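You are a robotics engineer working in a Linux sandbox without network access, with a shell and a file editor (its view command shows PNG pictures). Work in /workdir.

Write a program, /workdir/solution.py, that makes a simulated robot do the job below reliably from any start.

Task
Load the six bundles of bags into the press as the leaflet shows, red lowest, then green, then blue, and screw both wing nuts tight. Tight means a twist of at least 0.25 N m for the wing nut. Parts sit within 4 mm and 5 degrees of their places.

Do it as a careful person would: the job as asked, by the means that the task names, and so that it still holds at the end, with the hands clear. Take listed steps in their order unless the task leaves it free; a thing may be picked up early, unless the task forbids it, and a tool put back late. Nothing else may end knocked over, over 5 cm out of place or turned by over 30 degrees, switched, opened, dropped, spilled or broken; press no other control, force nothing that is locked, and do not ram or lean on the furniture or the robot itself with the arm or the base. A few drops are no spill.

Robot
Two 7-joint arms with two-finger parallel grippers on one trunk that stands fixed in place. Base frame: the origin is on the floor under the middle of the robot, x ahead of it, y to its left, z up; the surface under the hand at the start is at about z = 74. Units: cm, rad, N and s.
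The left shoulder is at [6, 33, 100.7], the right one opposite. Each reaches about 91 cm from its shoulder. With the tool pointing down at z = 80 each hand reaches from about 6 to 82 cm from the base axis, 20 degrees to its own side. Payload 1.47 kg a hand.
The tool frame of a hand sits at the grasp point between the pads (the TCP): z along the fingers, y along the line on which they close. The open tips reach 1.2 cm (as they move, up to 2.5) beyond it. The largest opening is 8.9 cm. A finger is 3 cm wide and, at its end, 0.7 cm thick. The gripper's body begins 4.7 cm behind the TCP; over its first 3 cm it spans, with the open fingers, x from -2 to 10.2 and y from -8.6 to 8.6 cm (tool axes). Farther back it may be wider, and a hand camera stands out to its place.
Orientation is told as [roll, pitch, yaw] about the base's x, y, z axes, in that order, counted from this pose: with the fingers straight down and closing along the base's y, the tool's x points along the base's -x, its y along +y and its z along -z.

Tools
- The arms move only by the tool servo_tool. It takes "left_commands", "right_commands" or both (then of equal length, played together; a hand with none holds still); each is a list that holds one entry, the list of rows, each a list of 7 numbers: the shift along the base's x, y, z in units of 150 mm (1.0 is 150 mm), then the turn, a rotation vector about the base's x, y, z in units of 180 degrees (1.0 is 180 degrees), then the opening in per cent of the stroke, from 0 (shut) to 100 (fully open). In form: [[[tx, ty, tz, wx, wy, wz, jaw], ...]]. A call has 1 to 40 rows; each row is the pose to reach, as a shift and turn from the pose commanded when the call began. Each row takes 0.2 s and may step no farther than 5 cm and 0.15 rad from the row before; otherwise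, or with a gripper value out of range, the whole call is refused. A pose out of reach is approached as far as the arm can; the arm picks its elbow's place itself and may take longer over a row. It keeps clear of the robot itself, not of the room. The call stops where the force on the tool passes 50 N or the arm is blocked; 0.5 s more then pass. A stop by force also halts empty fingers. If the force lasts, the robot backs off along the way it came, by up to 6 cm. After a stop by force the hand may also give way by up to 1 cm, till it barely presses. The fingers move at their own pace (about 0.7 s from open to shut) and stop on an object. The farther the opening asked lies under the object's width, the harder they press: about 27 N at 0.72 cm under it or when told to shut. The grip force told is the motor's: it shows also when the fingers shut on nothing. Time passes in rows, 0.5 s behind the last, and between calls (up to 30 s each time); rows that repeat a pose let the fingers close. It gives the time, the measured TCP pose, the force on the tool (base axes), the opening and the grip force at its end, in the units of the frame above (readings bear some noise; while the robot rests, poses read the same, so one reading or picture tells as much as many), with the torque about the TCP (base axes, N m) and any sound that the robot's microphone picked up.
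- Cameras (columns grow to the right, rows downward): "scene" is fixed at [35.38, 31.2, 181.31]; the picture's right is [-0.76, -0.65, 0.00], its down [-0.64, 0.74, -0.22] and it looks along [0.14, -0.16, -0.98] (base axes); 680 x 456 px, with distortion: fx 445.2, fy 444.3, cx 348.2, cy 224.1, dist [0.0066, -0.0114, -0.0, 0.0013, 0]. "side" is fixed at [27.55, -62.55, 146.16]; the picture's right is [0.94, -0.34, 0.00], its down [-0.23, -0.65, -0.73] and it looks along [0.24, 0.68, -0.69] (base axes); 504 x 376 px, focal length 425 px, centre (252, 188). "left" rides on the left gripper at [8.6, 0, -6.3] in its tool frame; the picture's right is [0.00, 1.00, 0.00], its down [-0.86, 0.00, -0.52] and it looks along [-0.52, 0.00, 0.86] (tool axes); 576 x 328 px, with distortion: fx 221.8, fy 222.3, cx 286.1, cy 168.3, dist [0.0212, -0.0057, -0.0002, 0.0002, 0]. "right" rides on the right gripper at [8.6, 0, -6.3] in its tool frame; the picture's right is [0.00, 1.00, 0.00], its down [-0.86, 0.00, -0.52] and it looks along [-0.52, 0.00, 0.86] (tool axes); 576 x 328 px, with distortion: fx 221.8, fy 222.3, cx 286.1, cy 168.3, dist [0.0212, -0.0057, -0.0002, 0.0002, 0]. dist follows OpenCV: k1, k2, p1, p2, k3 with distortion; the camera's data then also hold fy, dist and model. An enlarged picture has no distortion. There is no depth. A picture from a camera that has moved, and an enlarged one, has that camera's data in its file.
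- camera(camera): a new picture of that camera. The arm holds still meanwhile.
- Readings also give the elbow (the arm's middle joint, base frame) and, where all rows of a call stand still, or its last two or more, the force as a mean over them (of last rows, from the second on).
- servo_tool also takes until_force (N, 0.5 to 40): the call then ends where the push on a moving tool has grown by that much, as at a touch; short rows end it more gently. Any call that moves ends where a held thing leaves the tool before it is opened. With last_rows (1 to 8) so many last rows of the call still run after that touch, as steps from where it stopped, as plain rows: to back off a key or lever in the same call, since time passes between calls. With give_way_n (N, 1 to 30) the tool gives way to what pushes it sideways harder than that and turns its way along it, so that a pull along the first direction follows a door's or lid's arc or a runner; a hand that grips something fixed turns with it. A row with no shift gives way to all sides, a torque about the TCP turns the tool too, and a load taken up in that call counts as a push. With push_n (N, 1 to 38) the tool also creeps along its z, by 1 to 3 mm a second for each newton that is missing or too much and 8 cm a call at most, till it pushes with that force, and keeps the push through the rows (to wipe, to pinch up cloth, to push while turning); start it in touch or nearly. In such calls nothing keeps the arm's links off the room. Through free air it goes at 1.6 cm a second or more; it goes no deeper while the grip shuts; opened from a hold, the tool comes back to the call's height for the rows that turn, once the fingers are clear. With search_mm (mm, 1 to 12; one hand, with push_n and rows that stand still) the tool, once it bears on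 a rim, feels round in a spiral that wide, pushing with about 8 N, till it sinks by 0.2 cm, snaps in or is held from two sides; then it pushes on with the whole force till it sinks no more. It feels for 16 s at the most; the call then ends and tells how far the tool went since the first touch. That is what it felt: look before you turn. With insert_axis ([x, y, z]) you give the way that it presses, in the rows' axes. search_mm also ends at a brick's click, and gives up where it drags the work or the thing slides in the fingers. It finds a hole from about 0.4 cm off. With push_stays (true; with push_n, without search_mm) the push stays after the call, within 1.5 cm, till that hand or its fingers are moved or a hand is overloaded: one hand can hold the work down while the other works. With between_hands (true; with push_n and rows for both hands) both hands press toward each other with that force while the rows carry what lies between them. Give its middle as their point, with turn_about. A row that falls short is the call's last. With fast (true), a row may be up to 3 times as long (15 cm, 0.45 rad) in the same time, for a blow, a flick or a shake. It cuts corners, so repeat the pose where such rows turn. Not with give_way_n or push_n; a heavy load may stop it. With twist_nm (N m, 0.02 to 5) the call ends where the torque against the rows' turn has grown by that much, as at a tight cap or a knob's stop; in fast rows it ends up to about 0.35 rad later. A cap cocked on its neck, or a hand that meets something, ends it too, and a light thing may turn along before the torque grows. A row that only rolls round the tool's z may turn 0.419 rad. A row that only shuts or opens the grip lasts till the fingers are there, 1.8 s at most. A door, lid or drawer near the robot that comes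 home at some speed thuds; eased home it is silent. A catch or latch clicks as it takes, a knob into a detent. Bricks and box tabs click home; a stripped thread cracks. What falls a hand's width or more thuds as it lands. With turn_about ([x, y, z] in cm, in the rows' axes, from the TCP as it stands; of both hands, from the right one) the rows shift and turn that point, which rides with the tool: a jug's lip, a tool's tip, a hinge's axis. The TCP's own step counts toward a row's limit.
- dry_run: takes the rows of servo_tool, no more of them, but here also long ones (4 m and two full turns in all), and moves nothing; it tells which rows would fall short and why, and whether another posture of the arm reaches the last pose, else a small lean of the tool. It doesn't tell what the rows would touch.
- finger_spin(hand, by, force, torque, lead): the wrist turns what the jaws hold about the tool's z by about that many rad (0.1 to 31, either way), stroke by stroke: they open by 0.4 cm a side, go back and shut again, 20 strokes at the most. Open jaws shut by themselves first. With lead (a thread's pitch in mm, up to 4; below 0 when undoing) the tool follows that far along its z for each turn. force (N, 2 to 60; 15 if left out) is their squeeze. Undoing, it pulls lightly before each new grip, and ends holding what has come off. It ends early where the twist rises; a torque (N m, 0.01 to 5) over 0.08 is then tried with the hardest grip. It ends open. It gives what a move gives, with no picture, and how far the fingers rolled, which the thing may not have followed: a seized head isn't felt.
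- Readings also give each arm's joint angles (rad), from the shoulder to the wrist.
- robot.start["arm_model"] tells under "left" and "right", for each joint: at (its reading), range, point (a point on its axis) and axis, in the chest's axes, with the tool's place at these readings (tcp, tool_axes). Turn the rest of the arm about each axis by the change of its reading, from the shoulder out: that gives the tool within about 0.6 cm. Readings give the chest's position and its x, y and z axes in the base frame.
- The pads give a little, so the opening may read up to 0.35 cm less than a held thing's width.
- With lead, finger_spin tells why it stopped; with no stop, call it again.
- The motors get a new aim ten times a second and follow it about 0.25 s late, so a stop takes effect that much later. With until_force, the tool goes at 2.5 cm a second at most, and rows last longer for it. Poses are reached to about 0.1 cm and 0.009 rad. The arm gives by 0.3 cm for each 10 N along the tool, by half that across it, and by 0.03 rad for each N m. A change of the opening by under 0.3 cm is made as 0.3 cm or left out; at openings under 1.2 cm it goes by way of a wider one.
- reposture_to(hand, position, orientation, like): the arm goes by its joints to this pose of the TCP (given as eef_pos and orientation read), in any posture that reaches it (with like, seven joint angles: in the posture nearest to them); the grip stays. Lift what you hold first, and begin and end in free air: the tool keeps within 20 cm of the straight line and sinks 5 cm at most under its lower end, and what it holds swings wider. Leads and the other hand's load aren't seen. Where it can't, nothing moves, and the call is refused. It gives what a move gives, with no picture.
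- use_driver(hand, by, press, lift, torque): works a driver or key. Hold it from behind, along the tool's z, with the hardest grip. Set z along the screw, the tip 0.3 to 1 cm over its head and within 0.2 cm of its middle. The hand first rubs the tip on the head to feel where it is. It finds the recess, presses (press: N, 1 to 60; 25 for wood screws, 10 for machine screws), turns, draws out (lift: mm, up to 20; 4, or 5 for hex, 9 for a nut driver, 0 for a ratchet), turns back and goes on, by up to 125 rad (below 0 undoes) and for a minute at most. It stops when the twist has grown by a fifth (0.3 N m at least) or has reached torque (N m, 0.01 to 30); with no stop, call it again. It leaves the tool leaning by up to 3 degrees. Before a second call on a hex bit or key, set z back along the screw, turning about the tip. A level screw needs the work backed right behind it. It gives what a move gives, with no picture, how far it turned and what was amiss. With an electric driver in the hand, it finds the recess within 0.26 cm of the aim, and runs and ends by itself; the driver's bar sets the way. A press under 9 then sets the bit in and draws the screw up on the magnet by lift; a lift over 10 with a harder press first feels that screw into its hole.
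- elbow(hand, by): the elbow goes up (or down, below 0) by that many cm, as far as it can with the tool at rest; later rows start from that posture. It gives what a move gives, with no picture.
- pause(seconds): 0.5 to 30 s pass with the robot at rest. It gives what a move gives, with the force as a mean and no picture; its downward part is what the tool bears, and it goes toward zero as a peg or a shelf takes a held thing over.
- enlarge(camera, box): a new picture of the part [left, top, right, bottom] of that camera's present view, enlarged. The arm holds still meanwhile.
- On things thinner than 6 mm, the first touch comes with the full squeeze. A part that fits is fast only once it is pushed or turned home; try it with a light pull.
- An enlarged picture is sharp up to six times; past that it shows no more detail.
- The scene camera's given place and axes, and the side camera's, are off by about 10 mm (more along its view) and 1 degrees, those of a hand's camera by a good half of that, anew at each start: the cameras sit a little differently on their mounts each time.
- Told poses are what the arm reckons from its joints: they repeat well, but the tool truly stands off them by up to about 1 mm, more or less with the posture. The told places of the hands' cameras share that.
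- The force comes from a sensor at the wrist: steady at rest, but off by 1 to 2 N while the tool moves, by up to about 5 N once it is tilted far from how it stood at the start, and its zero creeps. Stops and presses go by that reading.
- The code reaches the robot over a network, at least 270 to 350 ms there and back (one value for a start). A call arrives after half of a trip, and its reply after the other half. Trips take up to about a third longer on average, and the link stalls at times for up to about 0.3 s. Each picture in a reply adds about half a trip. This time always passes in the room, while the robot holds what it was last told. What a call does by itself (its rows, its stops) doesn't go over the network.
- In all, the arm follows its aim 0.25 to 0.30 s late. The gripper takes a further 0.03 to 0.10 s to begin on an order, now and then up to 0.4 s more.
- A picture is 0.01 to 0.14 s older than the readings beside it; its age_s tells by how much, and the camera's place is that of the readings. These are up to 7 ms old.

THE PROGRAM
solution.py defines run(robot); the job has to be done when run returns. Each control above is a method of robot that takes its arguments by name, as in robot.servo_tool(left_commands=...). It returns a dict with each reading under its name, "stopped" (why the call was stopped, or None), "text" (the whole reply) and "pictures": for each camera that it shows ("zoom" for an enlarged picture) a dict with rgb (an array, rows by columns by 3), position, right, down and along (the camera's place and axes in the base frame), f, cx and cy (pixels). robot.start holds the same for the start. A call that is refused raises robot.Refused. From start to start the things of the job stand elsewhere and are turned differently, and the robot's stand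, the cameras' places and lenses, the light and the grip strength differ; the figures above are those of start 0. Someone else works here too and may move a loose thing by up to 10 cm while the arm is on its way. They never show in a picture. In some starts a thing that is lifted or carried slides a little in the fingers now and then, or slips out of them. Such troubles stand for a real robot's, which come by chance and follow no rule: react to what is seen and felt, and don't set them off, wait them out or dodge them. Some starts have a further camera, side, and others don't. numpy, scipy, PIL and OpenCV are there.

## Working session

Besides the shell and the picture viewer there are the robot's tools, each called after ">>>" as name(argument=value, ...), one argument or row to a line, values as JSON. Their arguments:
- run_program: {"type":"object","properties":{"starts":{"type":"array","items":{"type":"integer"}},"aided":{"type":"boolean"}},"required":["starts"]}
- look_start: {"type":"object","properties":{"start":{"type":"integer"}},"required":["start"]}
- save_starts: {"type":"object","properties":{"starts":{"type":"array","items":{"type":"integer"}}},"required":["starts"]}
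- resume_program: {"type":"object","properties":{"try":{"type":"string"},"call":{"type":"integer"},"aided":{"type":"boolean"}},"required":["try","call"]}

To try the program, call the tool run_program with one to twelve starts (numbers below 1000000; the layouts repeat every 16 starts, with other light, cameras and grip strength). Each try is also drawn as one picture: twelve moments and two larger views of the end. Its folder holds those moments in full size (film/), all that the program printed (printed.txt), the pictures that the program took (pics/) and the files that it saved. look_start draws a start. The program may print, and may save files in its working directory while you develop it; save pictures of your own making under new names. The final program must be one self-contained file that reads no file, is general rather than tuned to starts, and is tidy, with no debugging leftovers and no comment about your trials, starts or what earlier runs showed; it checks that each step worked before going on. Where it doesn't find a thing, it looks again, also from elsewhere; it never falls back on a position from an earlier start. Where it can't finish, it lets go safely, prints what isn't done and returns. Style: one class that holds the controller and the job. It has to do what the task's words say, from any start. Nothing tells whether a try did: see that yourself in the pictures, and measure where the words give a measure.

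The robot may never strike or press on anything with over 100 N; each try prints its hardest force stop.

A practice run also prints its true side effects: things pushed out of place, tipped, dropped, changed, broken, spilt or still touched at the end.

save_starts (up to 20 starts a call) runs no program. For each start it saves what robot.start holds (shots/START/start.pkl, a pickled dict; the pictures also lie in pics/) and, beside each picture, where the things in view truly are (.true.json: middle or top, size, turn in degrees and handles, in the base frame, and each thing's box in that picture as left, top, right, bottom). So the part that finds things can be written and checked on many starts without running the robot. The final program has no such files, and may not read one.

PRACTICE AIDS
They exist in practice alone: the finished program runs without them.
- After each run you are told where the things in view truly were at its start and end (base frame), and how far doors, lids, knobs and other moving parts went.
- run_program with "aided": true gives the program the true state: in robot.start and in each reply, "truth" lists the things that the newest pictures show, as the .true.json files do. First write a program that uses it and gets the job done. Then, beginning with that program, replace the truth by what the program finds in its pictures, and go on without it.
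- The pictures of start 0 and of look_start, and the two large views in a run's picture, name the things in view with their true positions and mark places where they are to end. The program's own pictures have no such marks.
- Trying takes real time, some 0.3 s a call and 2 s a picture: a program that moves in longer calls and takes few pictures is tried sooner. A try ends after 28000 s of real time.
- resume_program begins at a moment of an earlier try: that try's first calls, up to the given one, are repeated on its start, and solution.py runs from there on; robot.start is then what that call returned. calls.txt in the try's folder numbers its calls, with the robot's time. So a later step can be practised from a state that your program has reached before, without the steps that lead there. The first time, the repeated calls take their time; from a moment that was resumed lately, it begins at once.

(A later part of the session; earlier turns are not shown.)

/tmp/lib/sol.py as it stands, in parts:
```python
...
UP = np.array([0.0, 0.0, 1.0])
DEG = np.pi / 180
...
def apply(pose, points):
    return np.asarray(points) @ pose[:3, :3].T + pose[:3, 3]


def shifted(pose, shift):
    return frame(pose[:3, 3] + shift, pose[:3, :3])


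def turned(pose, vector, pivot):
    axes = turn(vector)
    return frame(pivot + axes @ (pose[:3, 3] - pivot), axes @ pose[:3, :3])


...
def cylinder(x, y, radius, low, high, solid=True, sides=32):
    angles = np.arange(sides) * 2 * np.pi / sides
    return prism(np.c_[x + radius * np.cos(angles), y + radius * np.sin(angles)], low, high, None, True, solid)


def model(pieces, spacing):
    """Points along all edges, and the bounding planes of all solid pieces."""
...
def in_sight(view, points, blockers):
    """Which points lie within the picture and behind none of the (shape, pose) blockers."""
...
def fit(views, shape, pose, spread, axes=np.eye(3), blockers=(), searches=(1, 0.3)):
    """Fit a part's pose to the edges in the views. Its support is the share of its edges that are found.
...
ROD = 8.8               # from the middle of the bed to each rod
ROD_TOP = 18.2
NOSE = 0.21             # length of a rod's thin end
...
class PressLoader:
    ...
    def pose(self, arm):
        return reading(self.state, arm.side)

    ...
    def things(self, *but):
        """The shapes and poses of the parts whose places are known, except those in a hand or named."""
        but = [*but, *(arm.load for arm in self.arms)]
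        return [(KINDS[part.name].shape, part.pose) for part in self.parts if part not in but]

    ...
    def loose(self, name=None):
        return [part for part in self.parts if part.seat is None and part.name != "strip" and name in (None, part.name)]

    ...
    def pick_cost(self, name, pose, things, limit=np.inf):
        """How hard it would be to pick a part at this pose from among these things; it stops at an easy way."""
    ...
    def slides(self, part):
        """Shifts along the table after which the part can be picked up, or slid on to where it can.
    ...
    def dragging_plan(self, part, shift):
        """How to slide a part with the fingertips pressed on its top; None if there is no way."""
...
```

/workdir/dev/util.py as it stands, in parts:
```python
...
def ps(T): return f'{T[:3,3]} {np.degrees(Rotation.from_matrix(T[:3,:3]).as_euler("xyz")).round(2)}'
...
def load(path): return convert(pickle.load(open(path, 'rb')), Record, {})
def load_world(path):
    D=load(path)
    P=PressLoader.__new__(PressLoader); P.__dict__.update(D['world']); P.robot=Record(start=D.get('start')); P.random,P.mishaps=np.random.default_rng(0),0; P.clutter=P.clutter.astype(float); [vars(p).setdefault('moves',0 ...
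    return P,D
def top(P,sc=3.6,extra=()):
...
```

```bash
cd /workdir; cat src/h_nuts.py src/i_job.py; cat dev/h.py dev/f1.py dev/n3.py dev/lg dev/ed.py
```

```text
    # ------------------------------------------------------------ turning the wing nuts

    def way_to_nut(self, nut):
        """The arm that can best turn a nut on its rod, with its way down to it."""
        place, things, options = (self.bed.pose @ nut.seat)[:3, 3] + UP * OVER_NUT, self.things(nut), []

        def work_out(arm, side):
            hands = [frame(place, tool_axes(side - roll))[None] for roll in (0, -2.2, 0, 1.7)]
            way = self.way_finder(arm, hands[0], 5.5, AROUND_WINGS, things)[1](0)
            if way.cost == np.inf:
                return way
            (path,), (cost,) = self.follow(arm, way.path[-1:], hands, (8, 8, 6))
            room = self.arm_clearance(arm, path, things).min()
            cost += max(self.hand_risk(hand, AROUND_WINGS, things) for hand in forward(arm.chain, path[8::2])[0])
            return Record(arm=arm, way=way, cost=way.cost + cost + 0.5 * max(0, 4 - room) if room > 1.2 else np.inf)

        for arm, aside in product(self.arms, (0, 0.4, -0.4)):
            options.append((abs(aside), partial(work_out, arm, bearing(place - arm.chain.points[0]) + aside)))
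        plan = self.cheapest(options)
        if not plan:
            raise Mishap("there is no way to reach a wing nut")
        return plan.arm, plan.way

    def measure_nut(self, arm, nut):
        """See how high a nut is on its rod and which way its wings point."""
        view, best = self.look_at(arm, nut), Record(support=0.0)
        for yaw in np.array([0, 30, -30, 60, -60, 90]) * DEG:
            seen = fit([view], KINDS["nut"].shape, nut.pose @ flat(0, 0, 0, yaw), [0.15, 0.15, 0.2, DEG, DEG, 12 * DEG],
                       blockers=self.things(nut))
            best = max(best, seen, key=lambda each: each.support)
            if best.support > 0.8:
                break
        if best.support < 0.6:
            raise Mishap("a wing nut can't be made out on its rod")
        nut.pose = flat(*best.pose[:3, 3], bearing(best.pose[:3, 0]))

    def rolled(self, arm):
        """How far the hand has rolled clockwise from the middle of its range."""
        return wrap(bearing(arm.way.goal[:3, 0]) - bearing(self.pose(arm)[:3, 0]))

    def roll_to(self, arm, roll, pace, **options):
        angle = roll - self.rolled(arm)
        count = min(38, int(abs(angle) / pace) + 1)
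        shares = np.r_[np.arange(1, count + 1) / count, 1]
        return self.play(arm, [(np.zeros(3), -UP * angle * share, arm.opening) for share in shares], **options)

    def straddle(self, arm, nut):
        """Bring the open fingers to either side of the nut's hub, rolled back for a stroke."""
        wings = wrap(bearing(arm.way.goal[:3, 0]) - bearing(nut.pose[:3, 0]) + 0.6, np.pi) - 0.6
        self.roll_to(arm, wings, 0.35)
        self.measure_nut(arm, nut)
        side = bearing(self.pose(arm)[:3, 0])
        side += wrap(bearing(nut.pose[:3, 0]) - side, np.pi)
        if self.feel(arm, frame(nut.pose[:3, 3] + UP * OVER_NUT, tool_axes(side))) > 0.3:
            raise Mishap("the fingers don't fit around a wing nut")

    def stroke(self, arm, nut):
        """Turn the nut as far as the wrist goes, or till it is tight. Gives the angle, and whether it is tight."""
        grip, begin, unloaded = inverse(self.pose(arm)) @ nut.pose, self.rolled(arm), self.twist(arm)
        try:
            self.set_opening(arm, 0.9)
            if not 1.5 < self.gap(arm) < 2.3:
                raise Mishap("the fingers don't hold a wing nut by its hub")
            stopped = self.roll_to(arm, np.pi / 2, 0.1, push_n=2.5, twist_nm=0.4 * TIGHT)
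            say("twist", round(self.twist(arm) - unloaded, 3), "at", round(self.rolled(arm) - begin, 2), stopped)
            while stopped and self.twist(arm) - unloaded < 0.92 * TIGHT and self.rolled(arm) < np.pi / 2 + 0.1:
                before = self.rolled(arm)
                self.roll_to(arm, min(before + 0.8, np.pi / 2 + 0.15), 0.025, push_n=2.5,
                             twist_nm=max(0.04, TIGHT - self.twist(arm) + unloaded))
                say("twist", round(self.twist(arm) - unloaded, 3), "at", round(self.rolled(arm) - begin, 2), self.state["stopped"])
                stopped = self.rolled(arm) > before + 0.03
            return self.rolled(arm) - begin, self.twist(arm) - unloaded >= 0.92 * TIGHT
        finally:
            nut.pose = self.pose(arm) @ grip
            self.set_opening(arm, AROUND_WINGS)

    def twist(self, arm):
        return self.state[f"{arm.side}_ft_torque"][2]

    def screw(self, nut):
        """Run a nut down to its seat, or a turn farther if it is there. Gives the angle, and whether it is tight."""
        arm, way = self.way_to_nut(nut)
        self.descend(arm, way, AROUND_WINGS)
        self.measure_nut(arm, nut)
        total, tight, top = 0.0, False, nut.pose[2, 3]
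        for _ in range(18):
            self.straddle(arm, nut)
            height = nut.pose[2, 3] - TABLE - nut.seat[2, 3]
            say("nut height", round(height, 2), "turned", round(total, 2))
            if total > 5 and height < 0.03:
                break
            angle, tight = self.stroke(arm, nut)
            total += angle
            if tight:
                break
        self.withdraw(arm)
        if total > 25 and top - nut.pose[2, 3] < 0.2:
            raise Mishap("a wing nut does not run down its rod")
        return total, tight

    # ------------------------------------------------------------ the job

    def held(self):
        return [arm.load for arm in self.arms if arm.load]

    def set_down(self, part):
        plan = self.best_plan([part], self.table_places(part))
        if not plan:
            raise Mishap(f"there is no place to put the {part.name}")
        self.deliver(plan)

    def clear_around_press(self):
        """Set aside a part that the growing stack would put out of reach. Tells whether there was none."""
        for part in self.held():
            self.set_down(part)
        for part in self.loose():
            if np.linalg.norm((part.pose - self.bed.pose)[:2, 3]) < 28 and part.moves < 2:
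                others, stack = self.things_when_due(part)
                effort = self.pick_cost(part.name, part.pose, others + stack)
                if effort >= EASY and effort > self.pick_cost(part.name, part.pose, others) + 0.5 and self.make_way(part):
                    return False
        return True

    def advance(self, layer):
        """Take one step toward filling the layer. Tells whether it is full."""
        held, places = self.held(), self.places_in(layer)
        if held:
            plan = places and held[0].name == layer.name and self.best_plan(held, places)
            self.deliver(plan) if plan else self.set_down(held[0])
        elif places and not self.loose(layer.name):
            raise Mishap(f"a {layer.name} is missing")
        elif places:
            self.bring(self.loose(layer.name), places)
        return not self.free_seats(layer)

    def tighten(self):
        """Work on the wing nuts by turns, which keeps the beam level. Tells whether both are tight."""
        nuts = [part for part in self.stack if part.name == "nut"]
        nut, other = nuts[::-1] if self.visits % 2 == 0 else nuts
        angle, nut.tight = self.screw(nut)
        self.visits += 1
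        say("visit", round(angle, 2), nut.tight)
        return nut.tight and other.tight and angle < 0.7

    def persist(self, step, tries):
        """Repeat a step till it tells that its work is done, getting over mishaps on the way."""
        trouble, self.mishaps = None, 0
        for _ in range(tries):
            if self.state["time_s"] > PATIENCE:
                raise Mishap("it takes too long")
            try:
                if trouble and self.clutter is not None:
                    self.recover()
                trouble = None
                if step():
                    return
            except Mishap as mishap:
                print(f"Trouble: {mishap}.")
                say("MISHAP", mishap)
                trouble, self.mishaps = mishap, self.mishaps + 1
                if self.mishaps > 8:
                    break
        raise trouble or Mishap("nothing that was tried has helped")

    def leave(self):
        """Put down what is held, and take the hands away from the work."""
        for arm in self.arms:
            with suppress(Mishap):
                self.withdraw(arm)
                if self.holds(arm):
                    self.set_down(arm.load)
            with suppress(Mishap):
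                if self.holds(arm):
                    above = self.pose(arm)
                    self.move(arm, shifted(above, UP * (TABLE - above[2, 3])), pace=0.8, until_force=2.5)
                    self.set_opening(arm, arm.hold.width + 0.6)
                    self.move(arm, above)
            arm.load = None
            with suppress(Mishap):
                self.park(arm)

    def run(self):
        steps = [("finding the parts", self.survey, 3), ("making room around the press", self.clear_around_press, 16),
                 *((f"loading the {layer.name} layer", partial(self.advance, layer), 22) for layer in LAYERS),
                 ("tightening the wing nuts", self.tighten, 16)]
        for number, (_, step, tries) in enumerate(steps):
            try:
                self.persist(step, tries)
            except Mishap as mishap:
                if step != self.clear_around_press:
                    print(f"Giving up, as {mishap}. Not done: {', '.join(name for name, *_ in steps[number:])}.")
                    break
        else:
            print("The press is loaded and both wing nuts are tight.")
        self.leave()


def run(robot):
    PressLoader(robot).run()


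# ---- dev harness: logs calls and fits, dumps the world after each step
import pickle, time, traceback, os, sys, json
np.set_printoptions(precision=2, suppress=True, linewidth=170)
TN={'press bed':'bed','press board':'board','top board':'top board','press beam':'beam','red banded bundle':'red bundle','green banded bundle':'green bundle','blue banded bundle':'blue bundle','rubber buffer':'buffer','washer':'washer','wing nut':'nut'}
class Counting:
    limit = 1100
    def __init__(s, robot, start, n): s.r, s.start, s.n, s.truth, s.Refused, s.quiet = robot, start, n, None, robot.Refused, True
    def __getattr__(s, k):
        f = getattr(s.r, k)
        def g(**kw):
            try: r = f(**kw)
            except s.Refused as e:
                say('REFUSED', k, e, {a: np.round(b, 2).tolist() if not isinstance(b, str) else b for a, b in kw.items() if 'commands' not in a}); raise
            s.n += 1
            if s.n > s.limit: raise RuntimeError('call limit')
            if 'truth' in r and r['truth']: s.truth = r['truth']
            opts = {a: b for a, b in kw.items() if 'commands' not in a and a not in ('position', 'orientation', 'like')}
            side = kw.get('hand') or ('left' if 'left_commands' in kw else 'right')
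            line = f"{s.n} {k} {opts}"
            if side + '_eef_pos' in r:
                line += f" t={r['time_s']} {side[0]} p={np.array(r[side+'_eef_pos'])} F={np.array(r[side+'_ft_force'])} T={np.array(r[side+'_ft_torque'])} gap={r[side+'_finger_gap']} g={r[side+'_grip_force']}"
            if r.get('stopped'): line += f" STOP {r['stopped']}"
            extra = [l for l in r.get('text', '').split('\n') if l and not l.startswith(('left_', 'right_', 'time_s', 'chest'))]
            open('log.txt', 'a').write(line + '\n' + ''.join('      | ' + l[:300] + '\n' for l in extra if k not in ('camera', 'enlarge')))
            return r
        return g
def say(*a):
    line = ' '.join(str(x) for x in a); open('log.txt', 'a').write('## ' + line + '\n')
def ft(P, arm): return np.array(P.state[arm.side + '_ft_force']), np.array(P.state[arm.side + '_ft_torque'])
def p6(T): return f'{T[:3,3]} {np.degrees(turn_of(T[:3,:3])).round(1)}'
import types
def convert(x, to, memo):
    if id(x) in memo: return memo[id(x)]
    if isinstance(x, (Record, types.SimpleNamespace)):
        y = memo[id(x)] = to(); vars(y).update({k: convert(v, to, memo) for k, v in vars(x).items()}); return y
    if type(x) in (list, tuple): return type(x)(convert(v, to, memo) for v in x)
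    if type(x) is dict: return {k: convert(v, to, memo) for k, v in x.items()}
    return x
def save(obj, path): pickle.dump(convert(obj, types.SimpleNamespace, {}), open(path, 'wb'))
def load(path): return convert(pickle.load(open(path, 'rb')), Record, {})
def dump(P, tag=''):
    d = {k: v for k, v in P.__dict__.items() if k != 'robot' and not callable(v)}
    if d['clutter'] is not None: d['clutter'] = d['clutter'].astype(np.float16)
    d['state'] = {k: v for k, v in d['state'].items() if k != 'pictures'}
    save(dict(world=d, start={k: v if k != 'pictures' else {n: {a: b[:] if a == 'x' else b if a != 'rgb' else np.zeros(b.shape[:2] + (0,)) for a, b in pic.items()} for n, pic in v.items()} for k, v in P.robot.start.items()}), f'w{P.robot.n:04d}.pkl')
    say('dump', P.robot.n, tag)
def restore(robot, path, n):
    D = load(path)
    P = PressLoader.__new__(PressLoader); P.__dict__.update(D['world'])
    for a in P.arms:
        if not hasattr(a, 'hold'): a.hold = None
    P.random, P.mishaps = np.random.default_rng(0), 0; P.clutter = P.clutter.astype(float)
    P.robot = Counting(robot, D['start'], n)
    P.state = P.robot.pause(seconds=0.5)
    return P
def instrument(P, keep=True):
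    global fit
    plain = fit
    def logged(views, shape, pose, spread, axes=np.eye(3), blockers=(), searches=(1, 0.3)):
        r = plain(views, shape, pose, spread, axes, blockers, searches)
        name = next((k for k, v in KINDS.items() if v.shape is shape), '?')
        mid = apply(r.pose, shape.middle); t = ''
        tr = [x for x in (P.robot.truth or []) if TN.get(x.get('name')) == name and 'centre' in x]
        if tr:
            x = min(tr, key=lambda x: np.linalg.norm(np.array(x['centre']) - mid))
            t = f" vs truth {mid - np.array(x['centre'])} yaw {np.degrees(bearing(r.pose[:3,0])):.1f}/{x.get('yaw')}"
        say(f'fit {name} sup {r.support:.2f} n {r.points} moved {mid - apply(pose, shape.middle)} {np.degrees(turn_of(r.pose[:3,:3] @ pose[:3,:3].T)).round(1)}{t}')
        if keep:
            os.makedirs('fits', exist_ok=True); v = views[0]
            k = len(os.listdir('fits'))
            save(dict(view=Record(rgb=v.rgb, focal=v.focal, centre=v.centre, pose=v.pose, blockers=v.blockers), name=name, pose=pose, spread=spread, axes=axes, blockers=list(blockers), result=r), f'fits/{P.robot.n:04d}_{k}.pkl')
        return r
    fit = logged
def fill(P, layers):
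    for layer in layers:
        fails = 0
        for _ in range(16):
            if not P.free_seats(layer): break
            try:
                P.advance(layer); dump(P, layer.name); P.mishaps = 0
            except Mishap as e:
                say('MISHAP', e); print(P.robot.n, 'MISHAP', e); fails += 1; P.mishaps += 1
                if fails > 5: raise
                P.recover(); dump(P, 'recovered')

def run(robot):
    P = PressLoader(Counting(robot, robot.start, 0)); P.robot.limit = 1150
    for name in ('survey', 'clear_around_press', 'advance', 'tighten', 'recover'):
        def wrapped(*a, plain=getattr(P, name), name=name):
            r = plain(*a); dump(P, name + ' ' + ' '.join(x.name for x in a))
            if name == 'survey': instrument(P)
            return r
        setattr(P, name, wrapped)
    try: P.run()
    except Exception:
        say(traceback.format_exc()); print(traceback.format_exc()[-400:])
    print('calls', P.robot.n, 'time', P.state['time_s'])

def run(robot):
    P = restore(robot, '/workdir/runs/018_start1/w0062.pkl', 62); P.robot.limit = 220; P.visits = 0; instrument(P)
    for p in P.parts: p.rolled = p.tight = False; p.moves = 0
    try:
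        nut = max(P.loose('nut'), key=lambda p: p.pose[2, 3]); other = min(P.loose('nut'), key=lambda p: p.pose[2, 3])
        nut.seat = LAYERS[-1].seats[1]; P.stack.append(nut)
        print(P.screw(nut)); dump(P, 'screwed')
        plan = P.best_plan([other], P.places_in(LAYERS[-1])); arm = plan.arm
        goal = P.approach(arm, other, plan.pick, 0); hover = P.pose(arm)
        wing = fingertips_on(apply(other.pose, (2.0, 0, 1.6)), goal[:3, :3], 0)
        P.feel(arm, shifted(wing, UP * 1.5)); P.feel(arm, shifted(wing, -UP * 0.45), 0.15); P.lift(arm, 1.5, pace=0.3); P.move(arm, hover)
        P.set_opening(arm, 6); P.look_at(arm, other); P.withdraw(arm); dump(P, 'rolled')
        P.carry(plan); dump(P, 'placed')
        P.leave()
    except Exception:
        say(traceback.format_exc()); print(traceback.format_exc()[-400:])
#!/bin/bash
# lg run [from] [to]: compact log
f=/workdir/runs/$1/log.txt; grep -v "joints allow\||  *stopped in row" $f | awk -v a=${2:-0} -v b=${3:-99999} '{ if ($1+0>0) n=$1+0; if (n>=a && n<=b) print }' | sed -e "s/servo_tool //; s/STOP stopped in row \([0-9]*\) ([a-z]* hand): the force on the tool changed by as much.*/TOUCH r\1/; s/  */ /g; s/{} //; s/'//g" | cut -c1-${W:-190}
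def sub(p,*pairs):
    s=open(p).read()
    for a,b in pairs:
        assert s.count(a)==1,(p,a,s.count(a))
        s=s.replace(a,b)
    open(p,'w').write(s)
def cut(p,a,b,new):
    s=open(p).read(); i=s.index(a); j=s.index(b,i) if b else len(s); open(p,'w').write(s[:i]+new+s[j:])
```

```bash
cd /workdir; ls runs | tail -20; for s in 32 34 35 36 37 38 39 40 41 42 44 47; do echo "== $s"; awk '{ if ($1+0>0) n=$1+0; if ($0 ~ /MISHAP/) print n": "$0 }' runs/020_start$s/log.txt | sed 's/## MISHAP //' | head -5 | tr '\n' ';' | cut -c1-420; echo; done; cat dev/util.py; cat dev/vf.py; cat dev/build.sh
```

```text
017_start5
017_start9
018_start1
018_start2
018_start4
018_start9
019_start1
020_start32
020_start34
020_start35
020_start36
020_start37
020_start38
020_start39
020_start40
020_start41
020_start42
020_start44
020_start47
021_start1
== 32
84: the buffer is not where it was;226: stopped in row 7 (right hand): the held thing left the tool; the commanded pose is now the measured one;337: stopped in row 4 (left hand): the held thing left the tool; the commanded pose is now the measured one;437: the beam does not go down to its place;476: the beam does not go down to its place;

== 34
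266: the blue bundle is not where it was;276: the blue bundle is not where it was;437: the press is not where it was;443: the press is not where it was;449: the press is not where it was;

== 35
198: the green bundle is not in its seat;406: the press is not where it was;415: the buffer is not where it was;471: a buffer is missing;515: a buffer is missing;

== 36
196: the blue bundle is not in the fingers;406: the beam does not go down to its place;491: the press is not where it was;497: the press is not where it was;503: the press is not where it was;

== 37
46: stopped (right hand): the held thing left the tool; the commanded pose is now the measured one;

== 38
213: the press is not where it was;219: the press is not where it was;225: the press is not where it was;231: the press is not where it was;237: the press is not where it was;

== 39
172: there is no way to fetch a green bundle;173: there is no way to fetch a green bundle;174: there is no way to fetch a green bundle;175: there is no way to fetch a green bundle;176: there is no way to fetch a green bundle;

== 40
85: stopped in row 7 (right hand): the held thing left the tool; the commanded pose is now the measured one;353: the press is not where it was;359: the buffer is not where it was;424: the press is not where it was;472: a buffer is missing;

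== 41
446: the press is not where it was;452: the press is not where it was;458: the press is not where it was;464: the press is not where it was;470: the press is not where it was;

== 42
289: the top board does not go down to its place;390: the press is not where it was;396: the press is not where it was;402: the press is not where it was;430: the press is not where it was;

== 44
319: the press is not where it was;326: the buffer is not where it was;369: the press is not where it was;379: the buffer is not where it was;430: there is no way to fetch a buffer;

== 47
45: stopped in row 5 (left hand): the held thing left the tool; the commanded pose is now the measured one;63: stopped in row 6 (right hand): the held thing left the tool; the commanded pose is now the measured one;100: the red bundle is not where it was;133: the red bundle has shifted in the fingers;414: there is no way to fetch a buffer;

import sys,pickle,glob,json,time
sys.path.insert(0,'/tmp/lib')
from sol import *
np.set_printoptions(precision=3,suppress=True,linewidth=170)
def mkv(pic,D=np.eye(4)):
    img=pic['rgb']; fy=pic.get('fy',pic['f'])
    if pic.get('dist') is not None:
        K=np.array([[pic['f'],0,pic['cx']-.5],[0,fy,pic['cy']-.5],[0,0,1]])
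        mx,my=cv2.initUndistortRectifyMap(K,np.array(pic['dist'],float),None,K,img.shape[1::-1],cv2.CV_32FC1)
        img=cv2.remap(img,mx,my,cv2.INTER_CUBIC,borderMode=cv2.BORDER_REPLICATE)
    told=frame(pic['position'],Rotation.from_matrix(np.c_[pic['right'],pic['down'],pic['along']]).as_matrix())
    return Record(rgb=img,focal=np.array([pic['f'],fy]),centre=np.array([pic['cx'],pic['cy']])-.5,told=told,pose=told@D,blockers=[])
def draw(v,items,sc=1,blockers=()):
    im=cv2.resize(v.rgb[:,:,::-1],None,fx=sc,fy=sc,interpolation=cv2.INTER_CUBIC).copy()
    for m,T in items:
        for u in (outline_in_view(v,m,T,np.eye(3),blockers).pixels+.5)*sc:
            im[max(0,int(u[1]-.5)):int(u[1]+1.5),max(0,int(u[0]-.5)):int(u[0]+1.5)]=(255,0,255)
    return im
def grid(ims,cols):
    H=max(i.shape[0] for i in ims); W=max(i.shape[1] for i in ims)
    M=np.zeros(((len(ims)+cols-1)//cols*H,cols*W,3),np.uint8)
    for k,i in enumerate(ims): M[k//cols*H:k//cols*H+i.shape[0],k%cols*W:k%cols*W+i.shape[1]]=i
    return M
def ps(T): return f'{T[:3,3]} {np.degrees(Rotation.from_matrix(T[:3,:3]).as_euler("xyz")).round(2)}'
def p6(T): return f'{T[:3,3]} {np.degrees(turn_of(T[:3,:3])).round(2)}'
NAMES={'press bed':'bed','press board':'board','top board':'top board','press beam':'beam','red banded bundle':'red bundle','green banded bundle':'green bundle','blue banded bundle':'blue bundle','rubber buffer':'buffer','washer':'washer','wing nut':'nut'}
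import types
def convert(x, to, memo):
    if id(x) in memo: return memo[id(x)]
    if isinstance(x, (Record, types.SimpleNamespace)):
        y = memo[id(x)] = to(); vars(y).update({k: convert(v, to, memo) for k, v in vars(x).items()}); return y
    if type(x) in (list, tuple): return type(x)(convert(v, to, memo) for v in x)
    if type(x) is dict: return {k: convert(v, to, memo) for k, v in x.items()}
    return x
def save(obj, path): pickle.dump(convert(obj, types.SimpleNamespace, {}), open(path, 'wb'))
def load(path): return convert(pickle.load(open(path, 'rb')), Record, {})
def load_world(path):
    D=load(path)
    P=PressLoader.__new__(PressLoader); P.__dict__.update(D['world']); P.robot=Record(start=D.get('start')); P.random,P.mishaps=np.random.default_rng(0),0; P.clutter=P.clutter.astype(float); [vars(p).setdefault('moves',0) for p in P.parts]
    return P,D
def top(P,sc=3.6,extra=()):
    H=(P.clutter<0).sum(2)
    im=cv2.applyColorMap(np.clip(H*5,0,255).astype(np.uint8),cv2.COLORMAP_JET); im[H==0]=255
    im=cv2.resize(im[::-1,::-1],None,fx=sc,fy=sc,interpolation=cv2.INTER_NEAREST).copy()
    px=lambda p: np.c_[(ROOM_HIGH[1]-.5-p[:,1])*sc,(ROOM_HIGH[0]-.5-p[:,0])*sc].astype(np.int32)
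    col=dict(slate=(120,100,80),wood=(100,170,220),teal=(150,150,0),yellow=(0,210,230),red=(0,0,255),green=(0,170,0),blue=(255,0,0),black=(0,0,0),white=(160,160,160),brass=(0,110,170))
    for p in P.parts:
        for h in KINDS[p.name].shape.hulls: cv2.fillConvexPoly(im,cv2.convexHull(px(apply(p.pose,h))),col[KINDS[p.name].colour])
    for sh,T in extra:
        for h in sh.hulls: cv2.polylines(im,[cv2.convexHull(px(apply(T,h)))],True,(255,0,255))
    for e in P.edges:
        n=e[:3]; t=np.cross(UP,n); a=px(np.array([n*e[3]-200*t,n*e[3]+200*t])); cv2.line(im,tuple(map(int,a[0])),tuple(map(int,a[1])),(0,0,0))
    return im[:,int(20*sc):]
def remask(P,views):
    out=[]
    for k,v in enumerate(views):
        arm=P.arms[getattr(v,'arm',int(k>=len(views)//2))]
        w=make_view(dict(rgb=v.rgb,f=v.focal[0],fy=v.focal[1],cx=v.centre[0]+.5,cy=v.centre[1]+.5),v.pose,arm.gain,v.blockers); out.append(w)
    return out
# vf.py out cols scale run:call[,call..] ...   overlay logged fits (crop around the fitted part unless scale<0)
from util import *
out,cols,sc=sys.argv[1],int(sys.argv[2]),float(sys.argv[3]); ims=[]
for a in sys.argv[4:]:
    run,calls=a.split(':')
    for c in calls.split(','):
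        fs=sorted(glob.glob(f'/workdir/runs/{run}/fits/{int(c):04d}_*.pkl'),key=lambda f:int(f.split('_')[-1][:-4]))
        ds=[load(f) for f in fs]; v=ds[0]['view']
        im=cv2.resize(v.rgb[:,:,::-1],None,fx=sc,fy=sc,interpolation=cv2.INTER_CUBIC).copy()
        im=np.clip(255*(im/255.)**.7,0,255).astype(np.uint8)
        for d in ds[:3]:
            for u in (outline_in_view(v,KINDS[d['name']].shape,d['result'].pose,np.eye(3),d['blockers']).pixels+.5)*sc:
                im[max(0,int(u[1]-.5)):int(u[1]+1.5),max(0,int(u[0]-.5)):int(u[0]+1.5)]=(255,0,255)
        cv2.putText(im,f"{run[-6:]}:{c} "+' '.join(f"{d['result'].support:.2f}" for d in ds[:3]),(4,16),0,.5,(0,255,255),1)
        ims.append(im)
cv2.imwrite(out,grid(ims,cols)); print(grid(ims,cols).shape, v.rgb.shape)
#!/bin/bash
# build.sh [extra dev files...]: concatenates src/*.py (+ extras) into solution.py and /tmp/lib/sol.py
cd /workdir; mkdir -p /tmp/lib; cat src/*.py > /tmp/lib/sol.py; cat src/*.py "$@" > solution.py; python -m py_compile solution.py && rm -rf __pycache__ && wc -l solution.py
```

```bash
cd /workdir; dev/build.sh dev/h.py dev/f1.py; cat > dev/rt.py <<'EOF'
from util import *
import re
TIPS = model([cylinder(x, 0, r, lo, hi, sides=16) for x in (-ROD, ROD) for r, lo, hi in ((0.5, 13.27, ROD_TOP - NOSE), (0.405, ROD_TOP - NOSE, ROD_TOP))], 0.1)
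for s in sys.argv[1:]:
    run=f'/workdir/runs/020_start{s}'
    log=open(run+'/log.txt').read()
    print('==',s)
    k=0
    for f in sorted(glob.glob(run+'/fits/*.pkl'),key=lambda f:int(f.split('_')[-1][:-4])):
        d=load(f)
        if d['name']!='bed' or abs(d['spread'][0]-0.24)>1e-6: continue
        n=int(f.split('/')[-1][:4])
        if n<130: continue
        v=d['view']; v.masks={}
        r=fit([v],TIPS,d['pose'],[.2,.2,.02,.02*DEG,.02*DEG,.4*DEG],blockers=d['blockers'],searches=(1,))
        tips=np.array([[-ROD,0,ROD_TOP],[ROD,0,ROD_TOP]])
        vis=in_sight(v,apply(d['pose'],tips),[*v.blockers,*d['blockers']])
        a=(apply(r.pose,tips)-apply(d['pose'],tips))[:,:2].round(2); b=(apply(d['result'].pose,tips)-apply(d['pose'],tips))[:,:2].round(2)
        print(n,f'f{v.focal[0]:.0f}',vis*1,f"old {d['result'].support:.2f} {d['result'].points:4d}",b.ravel(),f'new {r.support:.2f} {r.points:4d}',a.ravel())
        k+=1
        if k>17: break
EOF
cd dev; timeout 500 python rt.py 34 41 44 | sed 's/  */ /g'
```

```text
1855 solution.py
== 34
139 f222 [0 1] old 0.90 425 [ 0.01 -0.06 -0.02 -0.05] new 0.89 214 [ 0.05 -0.11 -0.04 -0.1 ]
145 f222 [0 1] old 0.86 616 [-0.02 -0.06 -0.07 -0.06] new 0.90 207 [-0.04 -0.12 -0.09 -0.11]
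161 f222 [1 1] old 0.75 740 [-0.14 -0.17 -0.19 -0.16] new 0.88 374 [-0.12 -0.17 -0.18 -0.16]
167 f222 [1 1] old 0.92 554 [-0.09 -0.14 -0.11 -0.14] new 0.95 372 [-0.11 -0.14 -0.11 -0.14]
228 f222 [0 0] old 0.93 30 [-0.06 0.03 -0.11 0.04] new 0.96 68 [-0.08 0.03 -0.12 0.04]
234 f222 [1 1] old 0.93 249 [-0.01 0.06 -0.09 0.07] new 0.93 378 [-0.01 0.06 -0.1 0.07]
327 f222 [1 1] old 0.81 246 [-0.03 -0.15 -0.08 -0.14] new 0.86 374 [-0.03 -0.15 -0.07 -0.14]
336 f222 [1 1] old 0.96 458 [-0.08 -0.15 -0.1 -0.15] new 0.95 372 [-0.07 -0.15 -0.1 -0.15]
352 f222 [0 1] old 0.89 98 [-0.06 -0.18 -0.1 -0.18] new 0.91 188 [-0.09 -0.18 -0.11 -0.17]
367 f222 [1 1] old 0.81 129 [-0.05 -0.17 -0.11 -0.16] new 0.86 308 [-0.05 -0.16 -0.11 -0.16]
390 f444 [1 0] old 0.80 86 [-0.05 0.13 -0.08 0.13] new 0.85 208 [-0.06 0.11 -0.08 0.12]
396 f222 [0 0] old 0.66 96 [0.04 0.05 0.06 0.05] new 0.52 52 [-0.74 0.31 -0.61 0.29]
414 f444 [0 1] old 0.84 57 [-0.03 -0.18 -0.05 -0.18] new 0.87 134 [-0.06 -0.16 -0.07 -0.16]
420 f222 [1 0] old 0.87 407 [-0. -0.16 -0.08 -0.15] new 0.62 146 [-0.08 0.13 -0.09 0.13]
437 f445 [0 0] old 0.00 0 [0. 0. 0. 0.] new 0.00 0 [0. 0. 0. 0.]
443 f445 [0 0] old 0.00 0 [0. 0. 0. 0.] new 1.00 14 [-0.01 0.06 -0. 0.06]
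449 f445 [0 0] old 0.00 0 [0. 0. 0. 0.] new 0.00 0 [0. 0. 0. 0.]
455 f445 [0 0] old 0.00 0 [0. 0. 0. 0.] new 1.00 24 [0.01 0.12 0.01 0.12]
== 41
155 f222 [1 1] old 0.91 282 [-0.07 0.06 0.13 0.06] new 0.94 370 [-0.07 0.07 0.14 0.07]
219 f222 [1 1] old 0.93 216 [-0.11 0.04 -0.12 0.04] new 0.90 370 [-0.1 0.05 -0.12 0.05]
225 f222 [1 1] old 0.96 244 [-0.08 0.05 -0.1 0.05] new 0.96 370 [-0.08 0.05 -0.1 0.05]
371 f222 [1 1] old 0.89 244 [-0.14 -0. 0. -0. ] new 0.91 367 [-0.14 0. 0.01 0. ]
380 f222 [1 1] old 0.96 470 [-0.16 0.08 0.06 0.08] new 0.92 371 [-0.15 0.08 0.06 0.08]
396 f222 [0 1] old 0.89 97 [ 0. -0.06 -0.02 -0.06] new 0.91 179 [-0.01 -0.05 -0.01 -0.05]
405 f222 [1 1] old 0.96 126 [-0.13 -0.04 0. -0.04] new 0.97 298 [-0.13 -0.04 0. -0.04]
423 f444 [0 0] old 0.90 30 [-0.04 0.03 -0.02 0.03] new 0.97 70 [-0.08 0.01 -0.06 0.01]
429 f222 [0 1] old 0.89 65 [-0.02 0.09 -0.06 0.09] new 0.92 153 [-0.05 0.1 -0.07 0.1 ]
446 f445 [0 0] old 0.00 0 [0. 0. 0. 0.] new 0.00 0 [0. 0. 0. 0.]
452 f445 [0 0] old 0.00 0 [0. 0. 0. 0.] new 0.00 0 [0. 0. 0. 0.]
458 f445 [0 0] old 0.00 0 [0. 0. 0. 0.] new 0.00 0 [0. 0. 0. 0.]
464 f445 [0 0] old 0.00 0 [0. 0. 0. 0.] new 0.00 0 [0. 0. 0. 0.]
470 f445 [0 0] old 0.00 0 [0. 0. 0. 0.] new 0.00 0 [0. 0. 0. 0.]
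477 f445 [0 0] old 0.00 0 [0. 0. 0. 0.] new 0.00 0 [0. 0. 0. 0.]
483 f445 [0 0] old 0.00 0 [0. 0. 0. 0.] new 0.00 0 [0. 0. 0. 0.]
489 f445 [0 0] old 0.00 0 [0. 0. 0. 0.] new 0.00 0 [0. 0. 0. 0.]
495 f445 [0 0] old 0.00 0 [0. 0. 0. 0.] new 0.00 0 [0. 0. 0. 0.]
== 44
190 f222 [1 1] old 0.85 286 [-0.11 0.02 -0.08 0.02] new 0.86 373 [-0.11 0.02 -0.08 0.02]
196 f222 [1 1] old 0.94 500 [-0.14 0.12 -0.1 0.12] new 0.94 371 [-0.13 0.12 -0.11 0.12]
263 f222 [1 1] old 0.83 248 [-0.09 0.03 -0.09 0.03] new 0.83 374 [-0.09 0.03 -0.09 0.03]
269 f222 [1 1] old 0.97 425 [-0.13 0.11 -0.1 0.11] new 0.93 372 [-0.13 0.12 -0.1 0.12]
285 f222 [0 1] old 0.96 84 [-0.05 0.05 -0.1 0.05] new 0.94 176 [-0.08 0.05 -0.09 0.05]
294 f222 [1 1] old 0.98 101 [-0.12 0.08 -0.09 0.08] new 0.92 216 [-0.12 -0.01 -0.12 -0.01]
313 f445 [1 0] old 0.83 52 [-0.04 0.11 -0.02 0.11] new 0.87 122 [-0.06 0.12 -0.05 0.12]
319 f222 [0 0] old 0.68 22 [-0.49 -0.6 -0.45 -0.6 ] new 0.73 59 [-0.47 -0.61 -0.46 -0.61]
363 f445 [1 0] old 0.85 54 [0.01 0.11 0.01 0.11] new 0.85 124 [0.01 0.11 0.01 0.11]
369 f222 [0 0] old 0.58 26 [-0.5 -0.58 -0.45 -0.57] new 0.63 70 [-0.47 -0.59 -0.46 -0.59]
```

```bash
cd /workdir; ls -t dev/*.py | head -8; grep -l "tanh" dev/*.py /tmp/*.py 2>/dev/null | head -2 | xargs cat | head -50
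```

```text
dev/rt.py
dev/mc1.py
dev/k1.py
dev/st1.py
dev/n3.py
dev/p8.py
dev/f1.py
dev/ed.py
import numpy as np
r=np.random.default_rng(1)
def rods(e): return np.array([[e[0],e[1]+e[2]],[e[0],e[1]-e[2]]])
def sim(step,yaw,relief,tip,sig,cap):
    out=[]
    while len(out)<3000:
        e=r.normal(0,1,3)*sig*np.array([1,1,.7]); m=np.linalg.norm(rods(e),axis=1).max()
        if not (m>0.19 if tip else 0.1<m<0.19): continue
        c=e.copy()
        for t in range(1,21):
            a=c+np.r_[step*min(cap,np.sqrt(t))*np.array([np.cos(2.4*t),np.sin(2.4*t)]),yaw*(0,1,-1)[t%3]]
            if not tip and relief:
                p=rods(a+r.normal(0,.03,3)*(1,1,.3)); n=np.linalg.norm(p,axis=1)[:,None]
                f=-p/n*np.maximum(0,n-.19)*60+r.normal(0,.15,(2,2))
                if np.abs(f).max()>0.6:
                    ease=lambda x: relief*np.tanh(x/.7)+x/70
                    d=ease(f[:,1]); a=c=a+np.array([ease(f[:,0].sum()),d.mean(),(d[0]-d[1])/2])
            if np.linalg.norm(rods(a+r.normal(0,.03,3)*(1,1,.3)),axis=1).max()<(0.19 if tip else 0.1): break
        out.append(t)
    out=np.array(out); return f'mean {out.mean():.1f} >8: {(out>8).mean():.3f} >14: {(out>14).mean():.3f}'
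for step,yaw,rel,cap in [(.05,0,0,9),(.05,.04,0,2),(.08,.04,0,1),(.05,.03,.08,2),(.08,.04,.08,1),(.1,.05,.08,1),(.1,.05,.1,1),(.13,.05,.1,1),(.13,0,.1,1),(.16,0,.12,1)]: print('shoulder',step,yaw,rel,cap,sim(step,yaw,rel,0,.08,cap))
for step,yaw,cap in [(.08,0,9),(.08,.06,9),(.11,.08,2.5),(.11,.05,2.2),(.15,.08,1.5),(.15,.05,1.5)]: print('tip',step,yaw,cap,sim(step,yaw,0,1,.11,cap))
```

```bash
cd /workdir; ls runs/020_start39/*.pkl | tail -3; cat > dev/p9.py <<'EOF'
from util import *
P,D=load_world(sorted(glob.glob('/workdir/runs/020_start39/w*.pkl'))[-1])
print(P.edges)
for p in P.parts: print(p.name, ps(p.pose), p.seat is not None, getattr(p,'moves',None))
cv2.imwrite('/tmp/t.png',top(P,5))
part=P.loose('green bundle')[0]
t=time.time(); print(P.pick_cost(part.name,part.pose,P.things(part)), time.time()-t)
for shift,bl in islice(P.slides(part),4):
    d=P.dragging_plan(part,shift); print(shift,[b.name for b in bl], d and d.cost)
EOF
cd dev; timeout 400 python p9.py
```

```text
runs/020_start39/w0178.pkl
runs/020_start39/w0179.pkl
runs/020_start39/w0180.pkl
[[  1.     -0.003   0.     99.138]
 [  0.003   1.      0.     48.222]
 [ -0.003  -1.      0.     89.916]
 [ -1.      0.003   0.    -18.262]]
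bed [64.89   4.186 74.   ] [ 0.    0.   87.53] True 0
board [ 47.431 -20.498  74.007] [-0.    0.05 91.87] False 0
board [64.97   4.272 78.236] [ -0.57   0.27 -92.39] True 0
top board [47.982  3.842 73.978] [-0.02 -0.04 86.85] False 0
beam [74.049 29.305 73.983] [ 0.09 -0.03 89.98] False 0
red bundle [64.761  0.616 75.864] [ 0.3  -0.14 87.72] True 0
red bundle [65.098  7.839 75.942] [ 0.18 -0.02 87.72] True 0
green bundle [64.823  0.577 78.762] [ 0.07  0.   87.71] True 1
green bundle [ 88.456 -29.425  73.968] [ 0.06 -0.03  6.3 ] False 8
blue bundle [ 64.506 -26.156  73.984] [ -0.04   0.07 128.92] False 0
blue bundle [62.804 24.673 73.988] [-0.01  0.01 89.3 ] False 0
strip [ 74.536 -21.344  74.029] [-0.01  0.03 89.81] False 0
buffer [39.  5. 74.] [  0.     0.   -92.47] False 1
buffer [39. 11. 74.] [  0.     0.   -92.47] False 1
washer [ 74.591 -17.243  75.802] [-0.  0.  0.] False 0
washer [ 74.518 -11.413  75.798] [-0. -0.  0.] False 0
nut [ 51.596 -35.253  74.949] [90.   17.97 19.39] False 0
nut [ 63.046 -35.344  74.942] [90.01 18.   31.68] False 0
inf 0.025661945343017578
```

View /tmp/t.png

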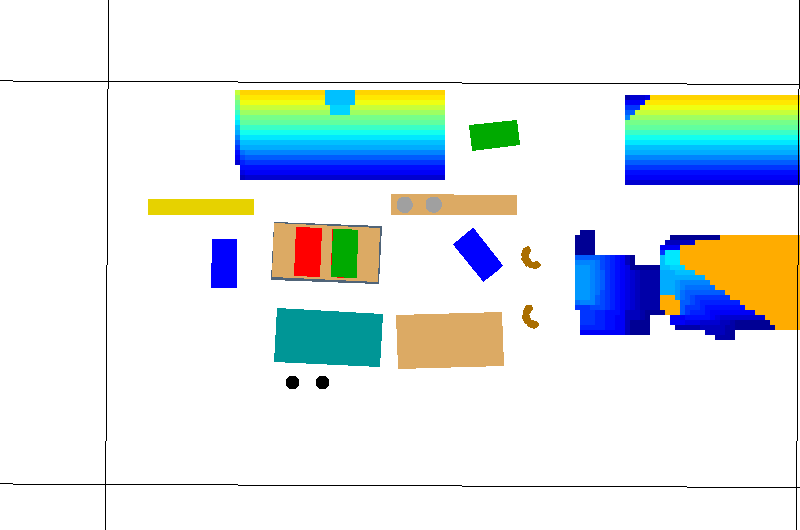

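```bash
cd /workdir; W=170 dev/lg 020_start39 95 175 | grep -n "green\|push_n\|dump" | head -40
```

```text
19:## dump 104 advance red bundle
54:## dump 128 advance board
83:## dump 150 advance green bundle
88:## fit green bundle sup 1.00 n 266 moved [-0.07 -0.11 -0.03] [-0. 0. -0.] vs truth [-0.09 0.04 -0.03] yaw 109.2/109.0
92:## fit green bundle sup 1.00 n 266 moved [-0.01 -0.07 -0.03] [ 0. -0.1 0. ] vs truth [-0.1 -0.03 -0.06] yaw 109.2/109.0
99:## fit green bundle sup 1.00 n 256 moved [ 0.04 -0.02 -0.06] [-0.1 -0.5 0.2] vs truth [-0.03 -0.05 -0.18] yaw 88.0/88.0
103:## fit green bundle sup 0.99 n 257 moved [ 0. 0. -0.01] [-0. 0. 0.] vs truth [-0.04 0.04 -0.21] yaw 87.6/87.0
113:## fit green bundle sup 1.00 n 266 moved [ 0.09 0.04 -0.24] [-0. 0.1 0.2] vs truth [ 0.03 0.09 -0.17] yaw 88.0/88.0
114:## seat green bundle 1.0 266 [ 0.09 0.04 -0.24] 0.2
116:## dump 172 advance green bundle
117:## MISHAP there is no way to fetch a green bundle
119:## dump 173 recover 
120:## MISHAP there is no way to fetch a green bundle
122:## dump 174 recover 
123:## MISHAP there is no way to fetch a green bundle
125:## dump 175 recover 
126:## MISHAP there is no way to fetch a green bundle
```

```bash
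cd /workdir; cat > dev/p9.py <<'EOF'
from util import *
P,D=load_world(sorted(glob.glob('/workdir/runs/020_start39/w*.pkl'))[-1])
part=P.loose('green bundle')[0]; th=P.things(part)
for dy in (0,-6,-11):
  for yaw in (0,-12,12,30):
    print(dy,yaw,[round(P.pick_cost(part.name,turned(shifted(part.pose,(dx,dy,0)),UP*yaw*DEG,part.pose[:3,3]+(dx,dy,0)),th),1) for dx in ((-3,-5,-7,-8.5) if dy>-11 else (-5,-8.5,-12,-16))])
for sh in [(-5,0,0),(-8,0,0),(-4,-11,0),(-7,-11,0),(-2,-12,0)]:
    d=P.dragging_plan(part,np.array(sh,float)); print(sh, d and d.cost)
EOF
cd dev; time timeout 500 python p9.py
```

```text
0 0 [inf, inf, inf, inf]
0 -12 [inf, inf, inf, inf]
0 12 [inf, inf, inf, np.float64(3.0)]
0 30 [inf, np.float64(4.0), np.float64(2.8), np.float64(1.0)]
-6 0 [inf, inf, inf, inf]
-6 -12 [inf, inf, inf, inf]
-6 12 [inf, inf, np.float64(2.7), np.float64(2.0)]
-6 30 [np.float64(1.0), np.float64(1.2), np.float64(0.3), np.float64(1.7)]
-11 0 [inf, inf, np.float64(0.7), np.float64(1.1)]
-11 -12 [inf, inf, np.float64(1.8), np.float64(0.3)]
-11 12 [inf, np.float64(0.5), np.float64(0.2), np.float64(0.1)]
-11 30 [np.float64(0.3), np.float64(0.2), np.float64(0.1), np.float64(0.0)]
(-5, 0, 0) 1.291058428292906
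(-8, 0, 0) 1.634261113879981
(-4, -11, 0) 1.1475888609232308
(-7, -11, 0) 1.4782801499566482
(-2, -12, 0) 1.1475888609232308
real	0m5.082s
user	0m5.113s
sys	0m0.137s
```

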